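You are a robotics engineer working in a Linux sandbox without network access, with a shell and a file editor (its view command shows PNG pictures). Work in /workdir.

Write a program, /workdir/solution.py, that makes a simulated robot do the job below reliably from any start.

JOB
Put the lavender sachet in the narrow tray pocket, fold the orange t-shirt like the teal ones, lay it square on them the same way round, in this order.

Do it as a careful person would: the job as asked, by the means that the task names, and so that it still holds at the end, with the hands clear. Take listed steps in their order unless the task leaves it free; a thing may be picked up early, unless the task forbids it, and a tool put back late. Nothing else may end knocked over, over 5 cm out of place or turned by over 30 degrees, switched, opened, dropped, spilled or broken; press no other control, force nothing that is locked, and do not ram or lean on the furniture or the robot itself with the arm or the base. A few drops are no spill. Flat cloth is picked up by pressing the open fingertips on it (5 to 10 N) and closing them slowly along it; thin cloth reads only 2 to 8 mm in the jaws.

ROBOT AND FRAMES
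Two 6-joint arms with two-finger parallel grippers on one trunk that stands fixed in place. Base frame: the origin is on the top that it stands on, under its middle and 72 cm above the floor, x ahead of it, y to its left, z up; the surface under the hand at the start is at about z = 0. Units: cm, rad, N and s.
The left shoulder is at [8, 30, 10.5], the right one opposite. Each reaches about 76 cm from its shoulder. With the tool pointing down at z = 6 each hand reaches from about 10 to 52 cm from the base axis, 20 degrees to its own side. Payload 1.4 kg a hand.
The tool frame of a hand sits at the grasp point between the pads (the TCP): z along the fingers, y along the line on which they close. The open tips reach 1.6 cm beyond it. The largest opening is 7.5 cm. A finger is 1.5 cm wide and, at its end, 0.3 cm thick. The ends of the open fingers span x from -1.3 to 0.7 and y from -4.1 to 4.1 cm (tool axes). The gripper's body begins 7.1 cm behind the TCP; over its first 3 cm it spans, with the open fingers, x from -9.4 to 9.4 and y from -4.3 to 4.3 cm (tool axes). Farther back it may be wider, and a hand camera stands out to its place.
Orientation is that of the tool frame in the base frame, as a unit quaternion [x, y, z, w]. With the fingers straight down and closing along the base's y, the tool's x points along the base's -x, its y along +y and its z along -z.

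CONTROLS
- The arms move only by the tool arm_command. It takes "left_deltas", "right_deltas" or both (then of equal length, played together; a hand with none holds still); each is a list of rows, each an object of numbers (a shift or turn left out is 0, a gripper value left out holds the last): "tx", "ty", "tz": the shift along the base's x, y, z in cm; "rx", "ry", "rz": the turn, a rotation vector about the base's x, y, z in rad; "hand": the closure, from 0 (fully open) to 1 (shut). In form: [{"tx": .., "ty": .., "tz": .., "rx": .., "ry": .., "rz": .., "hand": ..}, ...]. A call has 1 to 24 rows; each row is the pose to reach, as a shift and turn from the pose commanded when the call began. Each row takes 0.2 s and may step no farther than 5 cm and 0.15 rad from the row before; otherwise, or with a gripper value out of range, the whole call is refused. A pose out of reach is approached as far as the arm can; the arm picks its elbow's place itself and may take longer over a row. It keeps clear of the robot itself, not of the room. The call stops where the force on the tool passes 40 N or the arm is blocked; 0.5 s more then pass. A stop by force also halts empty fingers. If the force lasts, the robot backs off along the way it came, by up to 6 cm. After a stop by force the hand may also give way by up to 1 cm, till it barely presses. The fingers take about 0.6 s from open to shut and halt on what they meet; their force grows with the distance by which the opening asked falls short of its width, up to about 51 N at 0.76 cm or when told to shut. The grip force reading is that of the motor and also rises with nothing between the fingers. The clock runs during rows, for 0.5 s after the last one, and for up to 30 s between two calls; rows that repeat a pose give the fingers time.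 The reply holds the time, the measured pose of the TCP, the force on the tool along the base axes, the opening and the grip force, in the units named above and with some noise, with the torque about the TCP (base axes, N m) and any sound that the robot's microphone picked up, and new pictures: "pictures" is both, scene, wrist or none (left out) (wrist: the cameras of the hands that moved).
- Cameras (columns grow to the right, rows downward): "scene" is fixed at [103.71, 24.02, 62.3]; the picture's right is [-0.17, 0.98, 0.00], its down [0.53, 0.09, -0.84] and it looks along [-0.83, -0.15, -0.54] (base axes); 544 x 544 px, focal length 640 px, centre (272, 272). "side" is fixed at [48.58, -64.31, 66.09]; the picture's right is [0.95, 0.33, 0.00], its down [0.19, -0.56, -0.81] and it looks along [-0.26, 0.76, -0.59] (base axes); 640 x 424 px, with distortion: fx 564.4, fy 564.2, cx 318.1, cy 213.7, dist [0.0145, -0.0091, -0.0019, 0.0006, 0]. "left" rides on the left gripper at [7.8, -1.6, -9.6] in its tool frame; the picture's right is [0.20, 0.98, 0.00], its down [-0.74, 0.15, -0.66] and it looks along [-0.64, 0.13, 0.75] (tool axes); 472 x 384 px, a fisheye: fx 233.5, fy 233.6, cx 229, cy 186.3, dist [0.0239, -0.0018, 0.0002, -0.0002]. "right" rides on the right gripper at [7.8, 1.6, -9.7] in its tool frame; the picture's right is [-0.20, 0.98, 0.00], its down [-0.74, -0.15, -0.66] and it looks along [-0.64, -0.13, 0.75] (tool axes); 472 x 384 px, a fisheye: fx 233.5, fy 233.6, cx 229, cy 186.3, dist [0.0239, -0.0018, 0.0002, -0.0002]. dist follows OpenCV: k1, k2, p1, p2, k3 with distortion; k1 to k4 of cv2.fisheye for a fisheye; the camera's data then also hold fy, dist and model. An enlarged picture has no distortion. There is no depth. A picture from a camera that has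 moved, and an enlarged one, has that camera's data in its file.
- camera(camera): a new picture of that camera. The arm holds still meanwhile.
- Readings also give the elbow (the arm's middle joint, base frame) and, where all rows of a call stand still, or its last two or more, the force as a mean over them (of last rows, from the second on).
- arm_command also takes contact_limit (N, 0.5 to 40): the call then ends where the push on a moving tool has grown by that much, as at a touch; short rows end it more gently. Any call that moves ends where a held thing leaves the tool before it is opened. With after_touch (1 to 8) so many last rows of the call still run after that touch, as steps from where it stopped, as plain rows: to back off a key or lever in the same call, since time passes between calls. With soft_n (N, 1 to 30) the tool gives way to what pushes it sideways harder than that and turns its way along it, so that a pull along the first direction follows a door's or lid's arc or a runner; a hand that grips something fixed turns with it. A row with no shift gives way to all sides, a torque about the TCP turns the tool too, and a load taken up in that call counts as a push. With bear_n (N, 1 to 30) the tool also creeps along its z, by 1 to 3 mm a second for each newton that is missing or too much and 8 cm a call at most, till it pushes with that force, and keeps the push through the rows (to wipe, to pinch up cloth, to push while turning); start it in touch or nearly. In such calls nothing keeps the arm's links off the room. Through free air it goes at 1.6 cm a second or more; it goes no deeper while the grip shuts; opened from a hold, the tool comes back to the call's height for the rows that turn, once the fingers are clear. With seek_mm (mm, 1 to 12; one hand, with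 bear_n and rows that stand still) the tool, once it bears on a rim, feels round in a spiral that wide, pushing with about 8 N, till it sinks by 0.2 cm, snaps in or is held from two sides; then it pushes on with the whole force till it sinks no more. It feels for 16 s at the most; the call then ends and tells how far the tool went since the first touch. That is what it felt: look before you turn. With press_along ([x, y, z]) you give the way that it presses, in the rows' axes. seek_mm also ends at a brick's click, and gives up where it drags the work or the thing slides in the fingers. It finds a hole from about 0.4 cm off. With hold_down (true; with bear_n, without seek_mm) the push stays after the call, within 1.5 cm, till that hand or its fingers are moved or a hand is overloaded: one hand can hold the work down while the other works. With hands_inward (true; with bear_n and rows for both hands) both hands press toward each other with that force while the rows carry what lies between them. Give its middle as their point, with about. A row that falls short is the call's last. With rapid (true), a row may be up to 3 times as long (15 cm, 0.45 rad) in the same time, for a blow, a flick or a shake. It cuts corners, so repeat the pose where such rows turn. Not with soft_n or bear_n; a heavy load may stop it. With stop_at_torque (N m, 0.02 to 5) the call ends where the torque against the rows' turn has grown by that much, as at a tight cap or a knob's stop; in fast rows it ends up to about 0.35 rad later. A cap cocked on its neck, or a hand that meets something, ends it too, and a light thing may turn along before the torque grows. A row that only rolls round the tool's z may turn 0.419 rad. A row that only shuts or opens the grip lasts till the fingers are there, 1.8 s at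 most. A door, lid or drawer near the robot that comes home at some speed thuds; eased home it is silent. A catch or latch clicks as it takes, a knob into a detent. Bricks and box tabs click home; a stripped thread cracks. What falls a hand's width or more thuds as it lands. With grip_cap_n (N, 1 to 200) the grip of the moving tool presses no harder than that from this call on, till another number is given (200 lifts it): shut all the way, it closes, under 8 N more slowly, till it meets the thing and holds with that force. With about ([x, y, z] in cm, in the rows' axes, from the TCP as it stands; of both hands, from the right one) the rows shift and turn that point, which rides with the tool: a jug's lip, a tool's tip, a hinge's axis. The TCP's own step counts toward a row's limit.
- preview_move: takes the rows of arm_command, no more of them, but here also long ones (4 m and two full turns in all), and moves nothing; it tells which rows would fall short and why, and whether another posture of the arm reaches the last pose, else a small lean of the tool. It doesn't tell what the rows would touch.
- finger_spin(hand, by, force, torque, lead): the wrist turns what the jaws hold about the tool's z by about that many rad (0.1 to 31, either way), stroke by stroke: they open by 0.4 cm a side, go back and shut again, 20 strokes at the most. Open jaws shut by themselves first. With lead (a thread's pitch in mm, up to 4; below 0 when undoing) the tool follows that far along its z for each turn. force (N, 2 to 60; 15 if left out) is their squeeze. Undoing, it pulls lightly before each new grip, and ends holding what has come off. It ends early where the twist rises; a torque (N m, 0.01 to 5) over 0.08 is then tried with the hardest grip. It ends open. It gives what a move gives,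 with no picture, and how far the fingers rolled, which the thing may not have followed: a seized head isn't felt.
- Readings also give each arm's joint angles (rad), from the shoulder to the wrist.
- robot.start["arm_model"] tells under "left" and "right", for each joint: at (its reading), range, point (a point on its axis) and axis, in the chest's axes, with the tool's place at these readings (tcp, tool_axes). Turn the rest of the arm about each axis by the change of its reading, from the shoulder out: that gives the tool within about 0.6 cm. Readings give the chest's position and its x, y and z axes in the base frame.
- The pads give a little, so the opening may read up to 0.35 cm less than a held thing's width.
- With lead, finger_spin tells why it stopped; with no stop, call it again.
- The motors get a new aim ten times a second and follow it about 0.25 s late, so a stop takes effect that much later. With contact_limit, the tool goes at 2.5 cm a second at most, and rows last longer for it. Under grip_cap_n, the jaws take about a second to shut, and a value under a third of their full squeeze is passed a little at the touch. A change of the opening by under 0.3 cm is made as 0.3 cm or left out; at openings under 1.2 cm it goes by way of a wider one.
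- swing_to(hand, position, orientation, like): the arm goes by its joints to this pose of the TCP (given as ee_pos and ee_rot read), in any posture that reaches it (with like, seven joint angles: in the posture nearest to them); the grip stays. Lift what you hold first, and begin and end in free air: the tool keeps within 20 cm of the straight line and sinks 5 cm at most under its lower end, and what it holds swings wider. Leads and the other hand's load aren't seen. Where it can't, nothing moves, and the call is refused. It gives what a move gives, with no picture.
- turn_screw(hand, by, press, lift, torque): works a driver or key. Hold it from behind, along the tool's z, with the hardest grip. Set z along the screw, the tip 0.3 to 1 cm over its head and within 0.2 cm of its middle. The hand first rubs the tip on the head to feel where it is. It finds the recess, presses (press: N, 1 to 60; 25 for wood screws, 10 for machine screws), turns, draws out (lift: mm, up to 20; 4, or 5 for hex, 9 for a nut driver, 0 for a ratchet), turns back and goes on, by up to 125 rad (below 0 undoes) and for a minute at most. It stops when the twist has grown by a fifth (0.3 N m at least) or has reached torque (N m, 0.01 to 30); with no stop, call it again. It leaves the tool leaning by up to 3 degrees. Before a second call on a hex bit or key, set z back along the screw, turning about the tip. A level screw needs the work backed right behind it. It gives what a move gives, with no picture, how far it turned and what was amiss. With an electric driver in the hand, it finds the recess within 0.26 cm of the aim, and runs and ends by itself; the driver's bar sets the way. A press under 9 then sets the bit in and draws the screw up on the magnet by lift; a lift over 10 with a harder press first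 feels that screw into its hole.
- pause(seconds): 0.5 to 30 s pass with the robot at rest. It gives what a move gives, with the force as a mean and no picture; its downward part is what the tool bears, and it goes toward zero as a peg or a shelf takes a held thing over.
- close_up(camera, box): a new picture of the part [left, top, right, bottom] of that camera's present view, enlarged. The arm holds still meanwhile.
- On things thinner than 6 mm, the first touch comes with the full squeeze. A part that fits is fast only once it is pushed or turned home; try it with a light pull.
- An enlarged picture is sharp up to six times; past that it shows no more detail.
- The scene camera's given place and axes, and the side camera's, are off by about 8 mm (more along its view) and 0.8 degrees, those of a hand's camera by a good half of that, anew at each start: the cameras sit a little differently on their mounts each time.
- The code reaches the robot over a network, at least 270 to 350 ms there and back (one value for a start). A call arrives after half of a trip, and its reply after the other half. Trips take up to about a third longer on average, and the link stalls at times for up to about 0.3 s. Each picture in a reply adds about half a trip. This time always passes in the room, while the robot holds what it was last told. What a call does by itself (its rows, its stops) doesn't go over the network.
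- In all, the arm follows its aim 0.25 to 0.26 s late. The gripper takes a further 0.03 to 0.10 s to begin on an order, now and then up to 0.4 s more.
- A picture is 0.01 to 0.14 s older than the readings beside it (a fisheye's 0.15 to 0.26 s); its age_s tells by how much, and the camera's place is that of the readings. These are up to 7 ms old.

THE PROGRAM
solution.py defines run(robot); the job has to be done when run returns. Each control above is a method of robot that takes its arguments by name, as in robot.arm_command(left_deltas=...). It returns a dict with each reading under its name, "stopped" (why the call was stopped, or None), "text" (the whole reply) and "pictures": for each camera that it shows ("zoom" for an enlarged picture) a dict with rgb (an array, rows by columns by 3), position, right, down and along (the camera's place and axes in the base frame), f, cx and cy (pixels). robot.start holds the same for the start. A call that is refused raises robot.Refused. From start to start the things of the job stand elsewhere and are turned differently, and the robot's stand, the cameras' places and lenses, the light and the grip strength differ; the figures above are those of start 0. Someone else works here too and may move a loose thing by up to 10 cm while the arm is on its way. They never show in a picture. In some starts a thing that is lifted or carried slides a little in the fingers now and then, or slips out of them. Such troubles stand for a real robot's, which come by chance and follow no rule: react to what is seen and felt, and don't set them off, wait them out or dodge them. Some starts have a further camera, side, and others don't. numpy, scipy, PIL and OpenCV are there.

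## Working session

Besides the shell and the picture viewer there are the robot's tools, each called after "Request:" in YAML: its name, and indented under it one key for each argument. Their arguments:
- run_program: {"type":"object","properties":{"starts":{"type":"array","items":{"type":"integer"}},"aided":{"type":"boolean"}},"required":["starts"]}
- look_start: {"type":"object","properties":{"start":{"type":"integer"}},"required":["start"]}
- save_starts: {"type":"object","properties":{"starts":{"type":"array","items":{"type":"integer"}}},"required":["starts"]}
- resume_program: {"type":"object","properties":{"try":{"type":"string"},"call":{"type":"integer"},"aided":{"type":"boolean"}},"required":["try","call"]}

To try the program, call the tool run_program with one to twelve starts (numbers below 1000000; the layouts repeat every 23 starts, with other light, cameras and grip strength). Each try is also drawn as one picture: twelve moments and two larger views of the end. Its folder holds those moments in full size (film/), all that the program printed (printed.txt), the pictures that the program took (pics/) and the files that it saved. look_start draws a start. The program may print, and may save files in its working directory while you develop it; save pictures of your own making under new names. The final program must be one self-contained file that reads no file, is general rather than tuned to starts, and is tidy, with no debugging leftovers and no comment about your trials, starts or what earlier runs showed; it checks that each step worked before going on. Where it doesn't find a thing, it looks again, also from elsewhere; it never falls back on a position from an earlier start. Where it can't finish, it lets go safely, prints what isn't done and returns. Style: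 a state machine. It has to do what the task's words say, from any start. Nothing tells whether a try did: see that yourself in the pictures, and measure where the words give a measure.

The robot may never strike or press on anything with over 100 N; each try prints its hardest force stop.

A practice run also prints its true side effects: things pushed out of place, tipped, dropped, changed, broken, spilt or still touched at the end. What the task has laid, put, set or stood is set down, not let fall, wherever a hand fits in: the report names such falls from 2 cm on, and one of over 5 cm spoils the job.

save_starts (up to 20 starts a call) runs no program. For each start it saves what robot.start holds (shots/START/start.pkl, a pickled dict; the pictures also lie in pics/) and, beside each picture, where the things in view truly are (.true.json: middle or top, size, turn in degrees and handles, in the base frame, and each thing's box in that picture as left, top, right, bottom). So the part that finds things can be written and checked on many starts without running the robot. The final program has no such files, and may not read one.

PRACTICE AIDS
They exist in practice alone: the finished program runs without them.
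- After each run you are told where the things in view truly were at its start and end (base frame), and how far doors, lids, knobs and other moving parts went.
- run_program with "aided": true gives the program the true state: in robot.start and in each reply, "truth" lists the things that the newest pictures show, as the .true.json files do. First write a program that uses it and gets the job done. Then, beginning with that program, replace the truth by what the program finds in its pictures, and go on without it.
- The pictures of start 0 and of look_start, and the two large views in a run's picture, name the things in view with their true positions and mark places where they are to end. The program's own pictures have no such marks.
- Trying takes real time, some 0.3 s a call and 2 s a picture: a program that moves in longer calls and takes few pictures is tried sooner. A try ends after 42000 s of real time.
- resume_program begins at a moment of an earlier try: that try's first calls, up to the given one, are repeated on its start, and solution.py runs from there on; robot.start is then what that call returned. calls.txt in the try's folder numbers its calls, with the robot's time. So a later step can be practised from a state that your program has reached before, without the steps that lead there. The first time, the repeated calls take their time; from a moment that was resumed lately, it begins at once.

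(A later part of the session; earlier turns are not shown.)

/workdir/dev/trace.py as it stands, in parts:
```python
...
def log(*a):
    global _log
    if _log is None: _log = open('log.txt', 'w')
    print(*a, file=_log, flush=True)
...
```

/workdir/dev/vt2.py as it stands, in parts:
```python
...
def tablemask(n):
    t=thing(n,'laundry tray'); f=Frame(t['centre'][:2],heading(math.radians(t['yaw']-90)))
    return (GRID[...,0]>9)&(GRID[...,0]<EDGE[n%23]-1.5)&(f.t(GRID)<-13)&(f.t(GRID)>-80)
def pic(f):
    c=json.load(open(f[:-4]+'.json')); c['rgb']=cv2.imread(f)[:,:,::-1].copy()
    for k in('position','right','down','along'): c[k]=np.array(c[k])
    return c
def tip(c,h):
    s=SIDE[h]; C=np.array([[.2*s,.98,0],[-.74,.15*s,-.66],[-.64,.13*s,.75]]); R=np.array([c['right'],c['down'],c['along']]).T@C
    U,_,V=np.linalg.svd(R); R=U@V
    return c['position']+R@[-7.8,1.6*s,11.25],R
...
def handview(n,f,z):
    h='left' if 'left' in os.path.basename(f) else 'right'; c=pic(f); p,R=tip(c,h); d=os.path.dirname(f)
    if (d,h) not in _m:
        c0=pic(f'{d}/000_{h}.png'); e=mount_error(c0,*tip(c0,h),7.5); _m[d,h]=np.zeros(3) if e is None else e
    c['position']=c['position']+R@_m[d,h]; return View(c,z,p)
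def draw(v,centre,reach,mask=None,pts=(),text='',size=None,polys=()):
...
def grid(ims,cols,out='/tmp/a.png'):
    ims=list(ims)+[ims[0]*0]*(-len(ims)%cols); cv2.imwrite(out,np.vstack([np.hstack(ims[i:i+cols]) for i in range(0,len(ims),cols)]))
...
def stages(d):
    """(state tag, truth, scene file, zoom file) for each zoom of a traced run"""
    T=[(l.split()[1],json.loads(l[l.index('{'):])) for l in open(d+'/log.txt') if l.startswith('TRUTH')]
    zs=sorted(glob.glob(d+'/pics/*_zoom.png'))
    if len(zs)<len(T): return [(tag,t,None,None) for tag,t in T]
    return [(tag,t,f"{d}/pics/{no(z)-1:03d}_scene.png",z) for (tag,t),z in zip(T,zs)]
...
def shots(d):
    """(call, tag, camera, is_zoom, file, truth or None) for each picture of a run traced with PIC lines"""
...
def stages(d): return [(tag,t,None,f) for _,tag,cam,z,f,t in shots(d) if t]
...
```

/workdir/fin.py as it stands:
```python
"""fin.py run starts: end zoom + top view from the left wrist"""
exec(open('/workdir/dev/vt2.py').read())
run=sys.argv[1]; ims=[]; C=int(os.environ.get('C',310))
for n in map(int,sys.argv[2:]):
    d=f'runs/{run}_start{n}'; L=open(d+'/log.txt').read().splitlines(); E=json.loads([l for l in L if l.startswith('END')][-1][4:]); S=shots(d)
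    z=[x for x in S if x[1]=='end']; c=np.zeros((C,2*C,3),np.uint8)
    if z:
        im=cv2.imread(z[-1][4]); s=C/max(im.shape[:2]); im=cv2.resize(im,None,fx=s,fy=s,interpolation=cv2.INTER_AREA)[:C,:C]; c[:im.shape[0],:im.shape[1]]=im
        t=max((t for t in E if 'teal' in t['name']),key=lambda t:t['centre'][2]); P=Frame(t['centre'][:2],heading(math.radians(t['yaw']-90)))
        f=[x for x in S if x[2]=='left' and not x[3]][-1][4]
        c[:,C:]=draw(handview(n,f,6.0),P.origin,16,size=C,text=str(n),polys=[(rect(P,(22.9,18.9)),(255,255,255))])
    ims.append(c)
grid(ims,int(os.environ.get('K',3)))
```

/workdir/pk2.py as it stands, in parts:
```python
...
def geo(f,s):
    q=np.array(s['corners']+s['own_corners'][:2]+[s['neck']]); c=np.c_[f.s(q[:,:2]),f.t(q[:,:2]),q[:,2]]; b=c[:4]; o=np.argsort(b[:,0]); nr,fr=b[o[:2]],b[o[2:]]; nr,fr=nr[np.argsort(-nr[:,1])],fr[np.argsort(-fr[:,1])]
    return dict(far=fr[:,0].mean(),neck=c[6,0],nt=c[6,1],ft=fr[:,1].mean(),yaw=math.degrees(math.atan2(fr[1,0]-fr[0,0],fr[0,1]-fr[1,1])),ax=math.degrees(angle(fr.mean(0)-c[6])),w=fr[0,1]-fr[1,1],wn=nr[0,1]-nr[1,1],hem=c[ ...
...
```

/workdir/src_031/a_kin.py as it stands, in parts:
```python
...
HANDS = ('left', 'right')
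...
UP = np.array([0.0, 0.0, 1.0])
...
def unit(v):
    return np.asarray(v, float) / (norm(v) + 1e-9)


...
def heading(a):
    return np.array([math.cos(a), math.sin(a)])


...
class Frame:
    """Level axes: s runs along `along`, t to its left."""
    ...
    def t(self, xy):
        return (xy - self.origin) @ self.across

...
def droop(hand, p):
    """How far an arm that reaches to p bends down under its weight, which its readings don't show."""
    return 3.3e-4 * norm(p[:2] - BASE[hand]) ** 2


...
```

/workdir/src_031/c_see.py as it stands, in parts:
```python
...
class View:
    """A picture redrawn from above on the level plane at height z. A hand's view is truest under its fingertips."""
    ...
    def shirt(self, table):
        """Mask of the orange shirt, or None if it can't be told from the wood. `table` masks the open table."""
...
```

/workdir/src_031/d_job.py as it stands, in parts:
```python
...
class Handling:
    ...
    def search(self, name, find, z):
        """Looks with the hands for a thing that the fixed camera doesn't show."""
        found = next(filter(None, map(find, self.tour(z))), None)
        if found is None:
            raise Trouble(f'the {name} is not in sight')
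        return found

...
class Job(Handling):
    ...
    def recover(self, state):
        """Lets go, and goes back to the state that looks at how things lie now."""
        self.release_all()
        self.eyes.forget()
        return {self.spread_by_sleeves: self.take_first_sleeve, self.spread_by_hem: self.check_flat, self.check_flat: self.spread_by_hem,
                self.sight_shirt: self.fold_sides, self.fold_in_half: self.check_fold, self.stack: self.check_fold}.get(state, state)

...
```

```bash
cd /workdir && cat > hs2.py <<'E'
"""hs2.py run: hem and neck through the half fold (drawn, landed, released)"""
exec(open('/workdir/dev/vt2.py').read())
import pk2
for run in sys.argv[1:]:
  for d in sorted(glob.glob(f'runs/{run}_start*')):
    if not os.path.exists(d+'/log.txt'): continue
    L=open(d+'/log.txt').read().splitlines(); st=stages(d)
    i=[k for k,l in enumerate(L) if l.startswith('STATE check_fold')]
    T={x[0]:x[1] for x in st[::-1]}
    if not i or 'landed' not in T: continue
    fr=eval(L[i[0]].split('frame')[1]); S=Frame(fr[:2],heading(math.radians(fr[2])))
    s=lambda t:np.mean([S.s(np.array(p[:2])) for p in t['own_corners'][:2]])
    var=[l for l in L if 'VARIANT' in l][0][8:]
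    land=[l for l in L if 'LAND' in l]; land=np.mean([S.s(np.array(eval(p)[:2])) for p in re.findall(r'[lr] (\[.*?\])',land[0])])
    a,b,c=(pk2.geo(S,T[k]) for k in('drawn','landed','check_fold'))
    print(f"{d[5:]:13s} drawn near{a['nr'][:,0].mean():5.1f} hem{s(T['drawn']):5.1f} neck{a['neck']:5.1f} | land{land:5.1f} hem{s(T['landed']):5.1f} neck{b['neck']:5.1f} far{b['far']:5.1f} n2f{b['far']-b['neck']:5.1f} | rel hem{s(T['check_fold']):5.1f} neck{c['neck']:5.1f} far{c['far']:5.1f} n2f{c['far']-c['neck']:5.1f} w{c['w']:5.1f}/{c['wn']:4.1f} top{c['top']} {var}")
E
python hs2.py 031; python pk2.py 031 322 326 327 328 330 332 333 334 336 339 342 | cut -c1-260; C=250 python fin.py 031 322 326 327 328 330 332 333 334 336 339 342 325; grep -H OFFTRAY runs/031*/log.txt
```

```text
031_start322  drawn near -1.6 hem -0.3 neck 39.7 | land -3.7 hem -0.9 neck -5.3 far 14.4 n2f 19.7 | rel hem -0.9 neck -4.9 far 14.9 n2f 19.8 w 18.8/12.6 top4.1 out 0.55 arc 19.0
031_start326  drawn near -2.6 hem -1.6 neck 39.6 | land -3.5 hem -1.9 neck -3.9 far 15.1 n2f 19.0 | rel hem -1.7 neck -5.3 far 15.3 n2f 20.6 w 16.3/13.7 top5.5 out 0.15 arc 19.0
031_start327  drawn near -2.3 hem -0.9 neck 39.5 | land -3.3 hem -0.9 neck -3.4 far 15.1 n2f 18.6 | rel hem -0.8 neck -5.6 far 15.2 n2f 20.7 w 17.3/15.7 top4.7 out 0.15 arc 15.0
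031_start328  drawn near -1.5 hem -0.7 neck 40.3 | land -3.6 hem -0.6 neck -4.5 far 15.4 n2f 19.9 | rel hem -0.6 neck -4.5 far 15.5 n2f 20.0 w 17.4/13.8 top5.3 out 0.55 arc 19.0
031_start330  drawn near -2.2 hem -1.6 neck 39.8 | land -3.2 hem -1.6 neck -3.7 far 15.7 n2f 19.4 | rel hem -1.5 neck -4.7 far 16.1 n2f 20.8 w 18.0/16.1 top4.4 out 0.55 arc 15.0
031_start332  drawn near -2.5 hem -1.5 neck 39.6 | land -3.3 hem -1.8 neck -2.9 far 15.3 n2f 18.2 | rel hem -1.8 neck -4.6 far 15.4 n2f 20.1 w 17.6/15.6 top5.3 out 0.15 arc 19.0
031_start333  drawn near -2.4 hem -0.3 neck 39.3 | land -3.2 hem -0.3 neck -3.5 far 15.7 n2f 19.2 | rel hem -0.3 neck -5.2 far 15.8 n2f 21.0 w 19.4/15.2 top4.7 out 0.15 arc 15.0
031_start334  drawn near -2.5 hem -0.9 neck 39.4 | land -3.4 hem -1.1 neck -3.2 far 16.0 n2f 19.2 | rel hem -1.0 neck -4.4 far 16.0 n2f 20.4 w 19.6/15.5 top3.9 out 0.55 arc 19.0
031_start336  drawn near -2.3 hem -1.5 neck 39.6 | land -3.6 hem -1.9 neck -3.7 far 15.3 n2f 19.0 | rel hem -1.8 neck -4.1 far 15.5 n2f 19.6 w 18.2/17.7 top5.0 out 0.55 arc 15.0
031_start339  drawn near -3.4 hem -2.0 neck 39.2 | land -3.6 hem -2.2 neck -4.2 far 14.8 n2f 19.0 | rel hem -2.1 neck -4.5 far 15.3 n2f 19.8 w 18.0/16.4 top4.6 out 0.15 arc 19.0
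031_start342  drawn near -2.4 hem -1.3 neck 39.4 | land -3.1 hem -1.4 neck -2.2 far 15.7 n2f 17.9 | rel hem -1.4 neck -5.1 far 15.9 n2f 20.9 w 20.7/14.6 top3.8 out 0.15 arc 15.0
322 table neck -5.0 far 15.1 hem-0.9 n2f 20.1 w 19.0/12.8 top4.1 yaw  2 ax  4 | seen -4.9 16.4 pile -0.8 hands 3.3>-2.6(cmd-2.9) t-0.0 yaw1>-3 FOLD[] | end neck-10.3 far  8.8 n2f 19.1 ctr -0.8 t -1.0  1.1 w 20.1/12.9 yaw  2 ax  6 top9.5
326 table neck -4.9 far 15.7 hem-1.3 n2f 20.6 w 16.3/13.7 top5.5 yaw -0 ax  5 | seen -5.8 16.0 pile -0.1 hands 3.0>-1.7(cmd-2.1) t-0.3 yaw1>-4 FOLD[] | end neck -8.2 far 11.0 n2f 19.2 ctr  1.3 t -0.6  0.3 w 16.3/14.5 yaw -1 ax  3 top9.5
327 table neck -5.6 far 15.2 hem-0.8 n2f 20.8 w 17.3/15.7 top4.7 yaw -2 ax  1 | seen -5.2 16.3 pile -0.3 hands 3.1>-2.0(cmd-2.4) t0.9 yaw-1>-3 FOLD[] | end neck-10.5 far  9.8 n2f 20.4 ctr -0.4 t  0.3  0.5 w 17.3/16.5 yaw  0 ax  0 top9.9
328 table neck -4.6 far 15.4 hem-0.6 n2f 20.0 w 17.3/13.9 top5.3 yaw -8 ax -1 | seen -5.5 17.7 pile -0.6 hands 3.0>-3.0(cmd-3.6) t0.2 yaw-1>-2 FOLD[] | end neck-10.7 far  9.6 n2f 20.3 ctr -0.6 t -0.5 -0.4 w 15.9/15.4 yaw -6 ax  0 top9.2
330 table neck -4.7 far 16.1 hem-1.5 n2f 20.8 w 18.0/16.1 top4.4 yaw -1 ax  0 | seen -4.1 17.6 pile -0.2 hands 4.1>-2.1(cmd-2.5) t-0.2 yaw-3>-4 FOLD[] | end neck-10.0 far  9.4 n2f 19.4 ctr -0.4 t -0.1  0.8 w 18.1/17.8 yaw  1 ax  3 top9.4
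332 table neck -4.6 far 15.4 hem-1.8 n2f 20.0 w 17.6/15.6 top5.3 yaw -1 ax  4 | seen -4.6 17.2 pile  0.0 hands 3.6>-1.5(cmd-2.3) t-0.9 yaw-2>1 FOLD[] | end neck-10.4 far  9.6 n2f 20.0 ctr -0.5 t -2.2 -0.4 w 17.4/16.4 yaw  1 ax  5 top9.3
333 table neck -5.2 far 15.8 hem-0.3 n2f 21.0 w 19.4/15.1 top4.7 yaw  1 ax  2 | seen -5.4 16.8 pile -0.1 hands 3.0>-2.2(cmd-2.7) t0.9 yaw-0>-1 FOLD[] | end neck-10.1 far 10.0 n2f 20.1 ctr -0.2 t -0.8  2.1 w 19.3/16.2 yaw  7 ax  8 top9.6
334 table neck -4.4 far 16.0 hem-1.0 n2f 20.4 w 19.6/15.6 top3.9 yaw -3 ax -0 | seen -4.2 17.1 pile -0.1 hands 4.1>-1.8(cmd-2.3) t0.2 yaw-1>-4 FOLD[] | end neck -9.3 far 10.2 n2f 19.5 ctr  0.3 t -0.9  0.1 w 18.7/15.2 yaw -2 ax  3 top9.0
336 table neck -4.1 far 15.5 hem-1.8 n2f 19.6 w 18.2/17.7 top5.0 yaw  1 ax  3 | seen -4.3 17.8 pile  0.3 hands 3.8>-1.6(cmd-2.1) t-0.4 yaw2>-3 FOLD[] | end neck -9.3 far  9.9 n2f 19.2 ctr  0.2 t -0.1  0.2 w 17.0/12.7 yaw -0 ax  1 top9.8
339 table neck -4.4 far 15.3 hem-2.1 n2f 19.8 w 18.0/16.4 top4.6 yaw -0 ax  3 | seen -5.1 16.8 pile -0.2 hands 3.2>-2.3(cmd-2.7) t-0.5 yaw1>-4 FOLD[] | end neck -9.4 far  9.7 n2f 19.0 ctr  0.1 t -1.5 -0.5 w 18.8/15.7 yaw -1 ax  3 top8.9
342 table neck -5.6 far 14.8 hem-1.8 n2f 20.3 w 20.3/12.6 top4.3 yaw -2 ax -2 | seen -5.1 17.6 pile -0.2 hands 4.3>-1.4(cmd-1.9) t1.8 yaw2>-4 FOLD[] | end neck -9.6 far  8.7 n2f 18.3 ctr -0.5 t  0.8  1.7 w 18.9/14.6 yaw -9 ax  3 top9.9
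```

View /tmp/a.png

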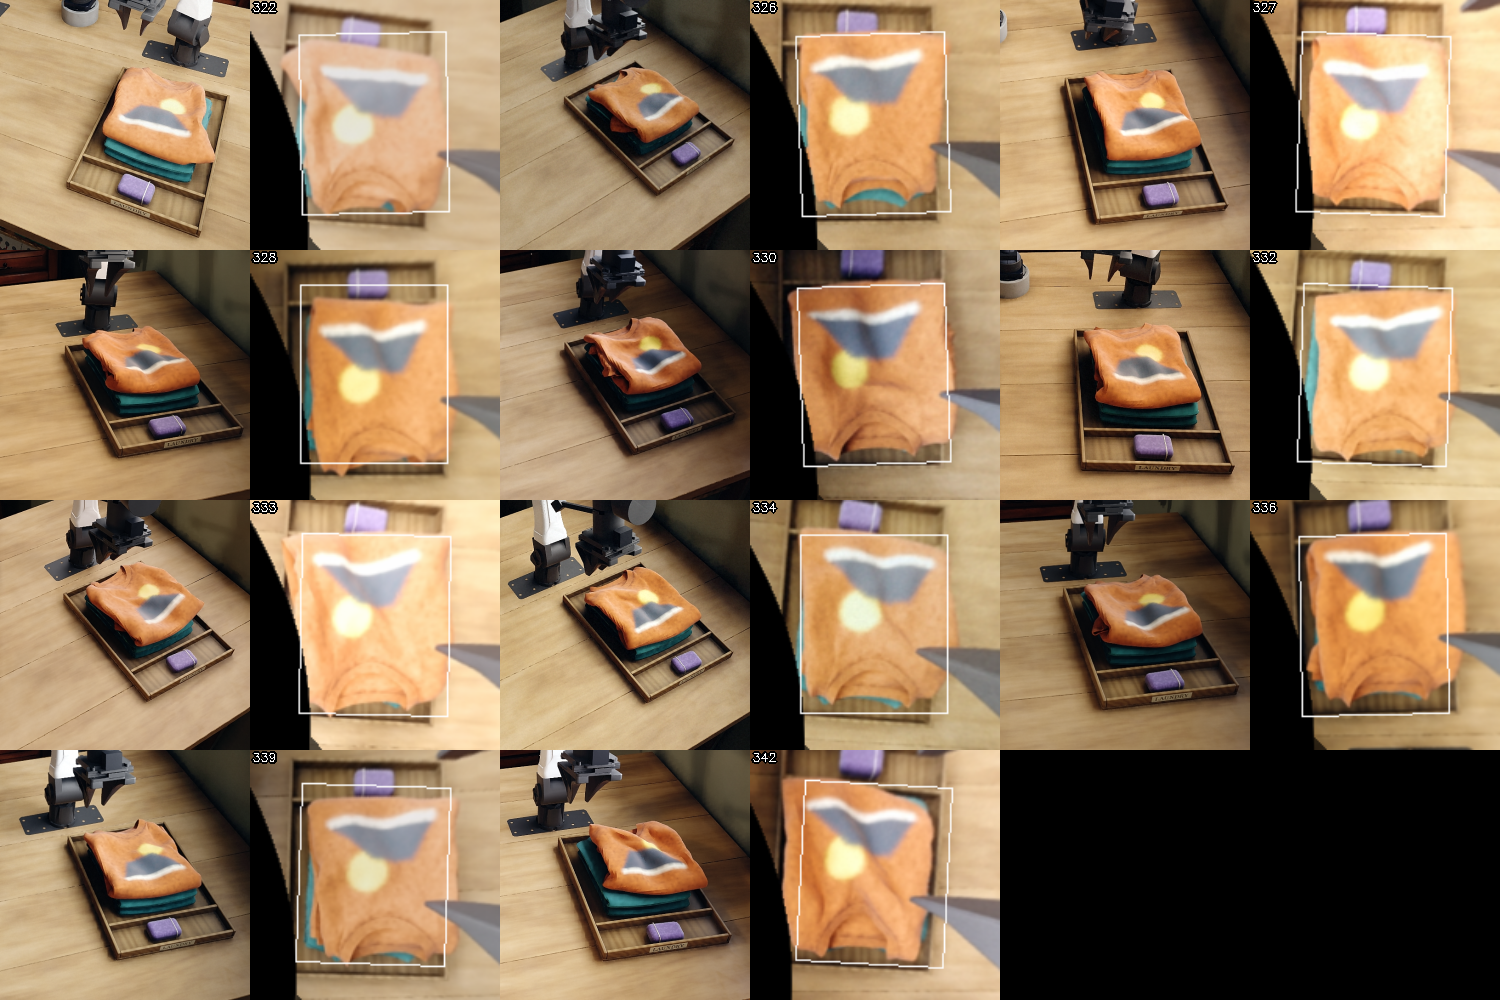

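```bash
cd /workdir && python - <<'E'
for n,a,cnt in ((325,'STATE fold_in_half',48),(342,'STATE check_fold',34)):
    L=open(f'/workdir/runs/031_start{n}/log.txt').read().splitlines()
    i=[k for k,l in enumerate(L) if l.startswith(a)][0]
    print('=====',n); print('\n'.join([l[:210] for l in L[i:] if not l.startswith(('TRUTH','END','  PIC'))][:cnt]))
E
python - <<'E'
exec(open('/workdir/dev/vt2.py').read())
ims=[]
for n,tags in ((325,('fold_in_half','check_fold')),(342,('check_fold','stack'))):
    for x in shots(f'/workdir/runs/031_start{n}'):
        if x[1] in tags and (x[3] or x[2] in HANDS):
            im=cv2.imread(x[4]); s=min(300/im.shape[1],250/im.shape[0]); im=cv2.resize(im,None,fx=s,fy=s,interpolation=cv2.INTER_AREA); c=np.zeros((250,300,3),np.uint8); c[:im.shape[0],:im.shape[1]]=im[:250,:300]
            cv2.putText(c,f'{n} {x[0]} {x[1]} {x[2]}',(2,12),0,.45,(0,0,0),3); cv2.putText(c,f'{n} {x[0]} {x[1]} {x[2]}',(2,12),0,.45,(255,255,255),1); ims.append(c)
grid(ims,6)
E
```

```text
===== 325
STATE fold_in_half frame [15.4, -3.4, 0.4]
  HEM [0.2, -1.7]
  collar [[42.5, 5.6], [42.6, -4.5]]
  SHOULDERS [[40.6, 7.6], [40.6, -6.9]]
[202.0 real 12] n12 gap8.2 l cmd[54.9, 4.4, 4.8] at[55.1, 4.5, 5.8] Fz1.5 w4.71 r cmd[55.6, -9.2, 4.8] at[55.7, -9.3, 5.2] Fz1.6 w4.72 right/left
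  GRIP left [55.1, 4.9] moved [-0.6, -0.0]  yaw -55 z [0.31, -0.57, -0.76]
  GRIP right [57.1, -9.6] moved [0.6, 0.0]  yaw 62 z [0.23, 0.6, -0.76]
[206.0 real 74] n13 gap8.2 l cmd[54.2, 4.3, -0.9] at[54.6, 3.5, 0.9] Fz1.6 w0.22 r cmd[56.2, -9.1, -0.9] at[56.9, -9.0, 1.0] Fz2.3 w0.0 
[208.3 real 73] n7 gap10.2 r cmd[56.2, -9.1, 4.8] at[55.8, -8.9, 4.1] Fz-2.9 w4.63 right
  GRIP right [57.8, -9.5] moved [0.7, 0.0]  yaw 58 z [0.18, 0.63, -0.76]
[212.2 real 123] n13 gap10.1 r cmd[56.9, -9.1, -0.9] at[57.6, -8.9, 1.0] Fz2.7 w0.0 
[214.5 real 61] n7 gap10.7 r cmd[56.9, -9.1, 4.8] at[56.7, -8.8, 5.6] Fz-1.5 w4.58 right
  GRIP right [58.8, -9.4] moved [1.0, 0.1]  yaw 54 z [0.12, 0.65, -0.75]
[218.2 real 76] n13 gap10.7 r cmd[57.9, -9.0, -0.9] at[59.0, -8.8, 1.2] Fz6.1 w0.0 
  BLIND l st[40.0, 7.6] off0.0 rock0.24 yaw-44 z[0.15, -0.67, -0.73] y[0.81, 0.51, -0.3] r st[42.9, -6.9] off0.0 rock0.24 yaw51 z[0.09, 0.69, -0.72] y[-0.87, 0.41, 0.28]
TROUBLE fold_in_half the fingers close on nothing
  FAULT a hand fell short | time_s: 219.7 left_ee_pos: [54.33, 4.7, 1.92] left_ee_rot: [0.41, 0.826, -0.295, 0.25] left_force: [-7.1, 0.6, 1.6] left_mean force: [-8.05, 1.39, 1.44] left_ft_torque: [0.01, -0.08,
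[219.7 real 31] n3 gap11.4 l cmd[54.2, 4.3, -0.9] at[54.6, 3.6, 0.8] Fz1.6 w1.01 r cmd[57.9, -9.0, -0.9] at[58.6, -8.5, 1.5] Fz2.8 w0.99 
[221.1 real 35] n2 gap11.0 l cmd[54.6, 3.6, 7.8] at[53.9, 4.0, 6.1] Fz-3.0 w0.2 r cmd[58.6, -8.5, 8.5] at[57.5, -9.0, 5.0] Fz1.1 w0.0 
[223.9 real 69] n9 gap14.2 l cmd[26.0, 22.5, 19.0] at[26.0, 22.8, 17.4] Fz3.6 w0.2 r cmd[26.0, -29.5, 19.0] at[25.7, -29.7, 16.7] Fz3.5 w0.0 
STATE check_fold frame [15.6, -5.1, 3.5]
  extents [-2.4, 20.2, -4.2, 24.7]
  extents [-3.0, 17.0, -1.5, 26.4]
STATE stack frame [17.5, 5.6, -10.3]
  PILE err s 0.4 t 0.3 yaw 1.4 pocket 0.4
[227.2 real 55] n6 gap43.5 l cmd[37.2, 30.8, 9.0] at[36.4, 31.2, 7.5] Fz-1.5 w7.49 left
TROUBLE stack the teal pile doesn't show from close by
[229.2 real 6] n4 gap49.9 r cmd[26.0, -29.5, 2.0] at[25.7, -29.8, 0.3] Fz8.5 w0.0 
[230.8 real 6] n3 gap49.9 r cmd[26.0, -29.5, 2.0] at[25.6, -30.8, 0.5] Fz9.5 w2.76 
[232.1 real 4] n2 gap49.9 r cmd[26.0, -29.5, 9.0] at[25.3, -30.3, 6.2] Fz-3.1 w2.78 
[233.8 real 5] n4 gap41.8 l cmd[26.0, 22.5, 19.0] at[25.9, 23.3, 17.3] Fz0.6 w7.49 r cmd[26.0, -29.5, 19.0] at[25.3, -30.0, 16.1] Fz-4.8 w2.78 
STATE check_fold frame [17.5, 5.6, -10.3]
  extents [-2.9, 17.1, -12.5, 22.9]
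  extents [-2.6, 17.1, -12.2, 22.9]
STATE stack frame [18.4, 9.4, -12.0]
  PILE err s 0.4 t 0.3 yaw 0.9 pocket 0.4
[237.1 real 9] n6 gap43.5 l cmd[37.2, 30.8, 9.0] at[36.3, 31.2, 7.5] Fz-1.5 w7.49 left
TROUBLE stack the teal pile doesn't show from close by
[239.1 real 6] n4 gap41.8 l cmd[26.0, 22.5, 19.0] at[26.1, 23.3, 17.5] Fz1.1 w7.49 r cmd[26.0, -29.5, 19.0] at[25.3, -30.0, 16.2] Fz-3.3 w2.78 
STATE check_fold frame [18.4, 9.4, -12.0]
  extents [-2.6, 17.1, -16.1, 19.1]
  extents [-2.6, 17.1, -16.1, 19.1]
STATE stack frame [18.4, 9.4, -12.0]
  PILE err s 0.4 t 0.3 yaw 1.1 pocket 0.4
[242.5 real 8] n6 gap43.5 l cmd[37.2, 30.8, 9.0] at[36.5, 31.2, 7.5] Fz-1.7 w7.49 left
TROUBLE stack the teal pile doesn't show from close by
[244.4 real 5] n4 gap41.8 l cmd[26.0, 22.5, 19.0] at[26.0, 23.4, 17.3] Fz3.7 w7.49 r cmd[26.0, -29.5, 19.0] at[25.4, -30.0, 16.2] Fz-2.4 w2.78 
STATE check_fold frame [18.4, 9.4, -12.0]
===== 342
STATE check_fold frame [22.0, 2.2, 1.8]
[213.4 real 12] n13 gap6.3 l cmd[26.0, 29.0, 19.0] at[25.9, 28.8, 18.9] Fz-4.7 w3.38 r cmd[26.0, -23.0, 19.0] at[25.9, -22.9, 18.9] Fz-3.7 w3.38 
  extents [-5.4, 17.6, -11.5, 10.2]
  extents [-5.6, 17.4, -11.2, 10.4]
STATE stack frame [22.0, 2.2, 0.0]
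  PILE err s 0.4 t 0.1 yaw 1.4 pocket 0.3
[216.7 real 7] n6 gap44.5 l cmd[35.8, 40.1, 9.0] at[35.6, 39.6, 9.4] Fz-2.7 w7.49 left
  PILE err s -0.2 t 0.8 yaw 1.4 pocket -0.2
  CAL [40.8, 40.0] moved [-0.5, 0.7] w 1.0 
  extents [-5.6, 17.4, -11.2, 10.4]
  extents [1.4, 4.2, -11.0, 10.2]
[220.2 real 11] n10 gap6.4 l cmd[24.8, 10.0, 5.5] at[24.9, 10.0, 5.8] Fz2.2 w7.49 r cmd[24.8, -5.6, 5.5] at[25.1, -5.7, 5.8] Fz1.8 w7.49 right/left
  GRIP left [24.8, 12.3] moved [0.0, -0.1]  yaw 0 z [0.0, -0.2, -0.98]
  GRIP right [24.8, -8.8] moved [-0.0, 0.0]  yaw 0 z [-0.0, 0.2, -0.98]
[224.7 real 141] n16 gap4.9 l cmd[24.8, 7.0, -0.2] at[24.8, 6.6, 0.7] Fz7.0 w0.65 r cmd[24.8, -2.8, -0.2] at[25.0, -2.2, 0.6] Fz5.4 w0.47 
TROUBLE stack the fingers missed some layers of the folded shirt
[226.9 real 85] n3 gap4.9 l cmd[24.8, 7.0, -0.2] at[24.8, 6.2, 1.2] Fz2.6 w3.46 r cmd[24.8, -2.8, -0.2] at[25.2, -1.4, 1.1] Fz4.8 w3.24 
[228.2 real 35] n2 gap4.9 l cmd[24.8, 7.0, 6.8] at[24.5, 7.0, 6.2] Fz-2.9 w3.46 r cmd[24.8, -2.8, 6.8] at[24.6, -2.7, 6.4] Fz-2.9 w3.28 
[230.2 real 27] n6 gap11.6 l cmd[26.0, 29.0, 19.0] at[26.0, 28.5, 18.5] Fz-3.7 w3.46 r cmd[26.0, -23.0, 19.0] at[26.0, -22.8, 18.5] Fz-3.7 w3.28 
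STATE check_fold frame [22.0, 2.2, 0.0]
  extents [-5.2, 17.6, -10.6, 10.2]
  extents [-5.1, 17.6, -11.1, 9.5]
STATE stack frame [22.0, 2.2, 2.9]
  PILE err s 0.2 t 0.2 yaw 1.4 pocket 0.2
[233.4 real 6] n6 gap44.6 l cmd[35.7, 40.2, 9.0] at[35.7, 39.6, 9.0] Fz-2.2 w7.49 left
  PILE err s -0.2 t 0.8 yaw 1.4 pocket -0.2
  CAL [40.7, 40.0] moved [-0.4, 0.6] w 1.0 
  extents [-5.1, 17.6, -11.1, 9.5]
  extents [2.7, 5.6, -10.8, 8.5]
[236.9 real 11] n10 gap5.0 l cmd[25.8, 9.1, 5.4] at[25.9, 9.3, 6.0] Fz2.2 w6.08 r cmd[26.5, -5.0, 5.5] at[26.8, -5.0, 6.2] Fz2.7 w7.45 right/left
  GRIP left [25.7, 10.3] moved [0.0, -0.5]  yaw 3 z [0.01, -0.2, -0.98]
  GRIP right [26.7, -8.3] moved [-0.0, 0.1]  yaw 3 z [-0.01, 0.2, -0.98]
[242.0 real 164] n16 gap3.6 l cmd[25.9, 6.4, -0.2] at[26.0, 5.9, 0.7] Fz5.4 w0.76 r cmd[26.4, -2.0, -0.2] at[26.7, -1.6, 0.7] Fz4.6 w0.65 
[243.8 real 100] n5 gap4.0 l cmd[30.0, 6.9, 9.1] at[29.8, 7.0, 9.0] Fz-3.0 w0.76 r cmd[30.4, -2.1, 9.2] at[30.1, -2.3, 9.0] Fz-3.0 w0.65 
```

View /tmp/a.png

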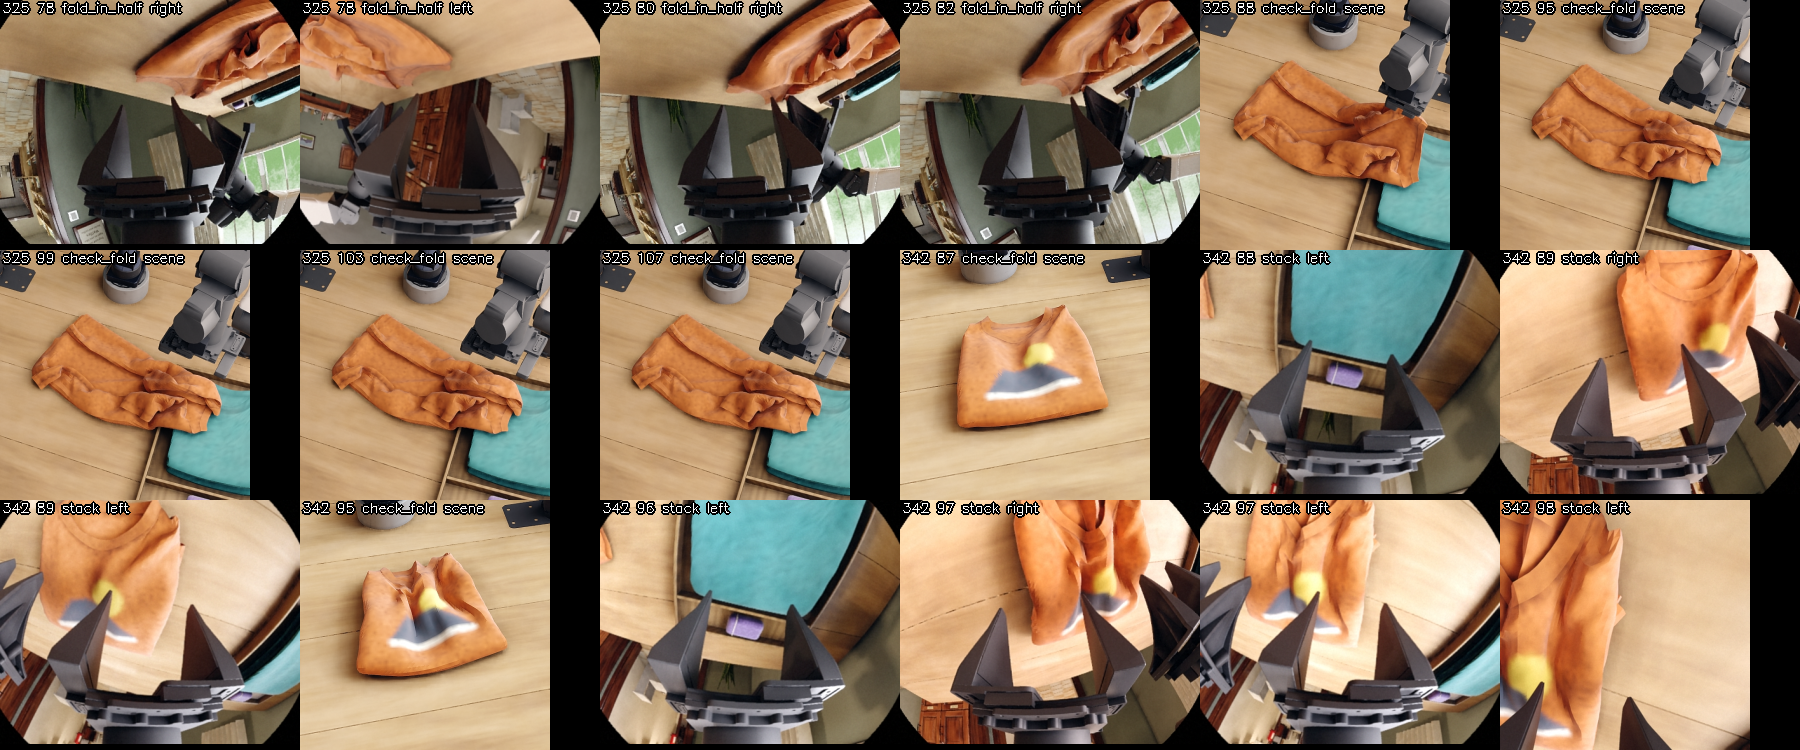

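```bash
cd /workdir && cat > shg.py <<'E'
"""shg.py run starts: shoulder grips seen from the wrists"""
exec(open('/workdir/dev/vt2.py').read())
run=sys.argv[1]; ims=[]
for n in map(int,sys.argv[2:]):
    d=f'/workdir/runs/{run}_start{n}'; L=open(d+'/log.txt').read().splitlines(); i=[k for k,l in enumerate(L) if l.startswith('STATE fold_in_half')][0]
    G=[l for l in L[i:] if l.startswith('  GRIP')][:2]; W=[l for l in L[i:] if l.startswith('[')]; w=[l for l in W if re.search(r'w0\.\d+',l)][0]; ws=re.findall(r' w(\S+)',w)
    S=[x for x in shots(d) if x[1]=='fold_in_half' and x[2] in HANDS and not x[3]][:2]
    for k,h in enumerate(HANDS):
        f=[x for x in S if x[2]==h][0][4]; g=[l for l in G if h in l][0]; p,m=[np.array(eval(q)) for q in re.findall(r'\[.*?\]',g)[:2]]; yaw=math.radians(int(re.search(r'yaw (\S+)',g)[1]))
        c=pic(f); tp,R=tip(c,h); inward=unit(R[:2,1]*-np.sign(R[0,1])); v=handview(n,f,0.2); v=View(dict(c,position=v.camera-droop(h,tp)*UP),0.2,tp); mk=v.shirt(tablemask(n))
        ims.append(draw(v,p,9,mk,pts=[(p-m,(0,255,0)),(p,(0,0,255)),(p+3.3*inward,(255,255,255)),(p-1.3*inward,(0,0,0))],size=200,text=f'{n}{h[0]} w{ws[k]}'))
grid(ims,8)
E
python shg.py 031 325 322 326 327 328 330 332 333 334 336 339 342; python - <<'E'
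import json
L=open('/workdir/runs/031_start325/log.txt').read().splitlines()
print([l for l in L if l.startswith('TRUTH fold')][-1][:420]); print('\n'.join(l[:130] for l in L if 'CAL' in l or 'MEASURE' in l))
E
```

```text
TRUTH fold_sides 197.0 77 {"name": "orange t-shirt", "centre": [36.0, -3.9, 0.9], "corners": [[13.4, 3.4, 0.2], [16.7, -14.0, 0.9], [55.5, -10.6, 1.1], [55.3, 4.8, 0.7]], "top_z": 3.9, "own_corners": [[20.5, -15.3, 2.0], [14.6, -2.0, 2.5], [43.5, 2.4, 2.2], [44.0, -6.9, 1.9]], "lies_open": 0.51, "neck": [55.7, -3.1, 0.2]}
  CAL [43.8, 28.7] moved [-2.6, 2.5] w 1.0 
  CAL [48.9, 11.7] moved [-0.3, 0.0] w 0.5 
  CAL [28.2, 12.0] moved [0.8, -0.3] w 1.0 corner1 wrist_err [-0.6, 2.0]
  CAL [24.5, -17.4] moved [0.7, 0.7] w 1.0 corner0 wrist_err [-0.6, -0.7]
  MEASURE hem [15.2, -3.9] dir 0.4 flat True area 1365 neck s,t [41.2, 0.1]
  CAL [15.3, 10.7] moved [0.2, -0.4] w 4.0 corner1 wrist_err [-0.0, -0.6]
  CAL [15.3, -18.1] moved [-0.5, 1.3] w 4.0 corner0 wrist_err [-0.5, 0.9]
  CAL [58.2, 1.5] moved [3.0, 2.0] w 1.5 corner4 wrist_err [4.8, 7.0]
  MEASURE hem [15.4, -3.4] dir 0.4 flat True area 1359 neck s,t [41.0, -0.4]
```

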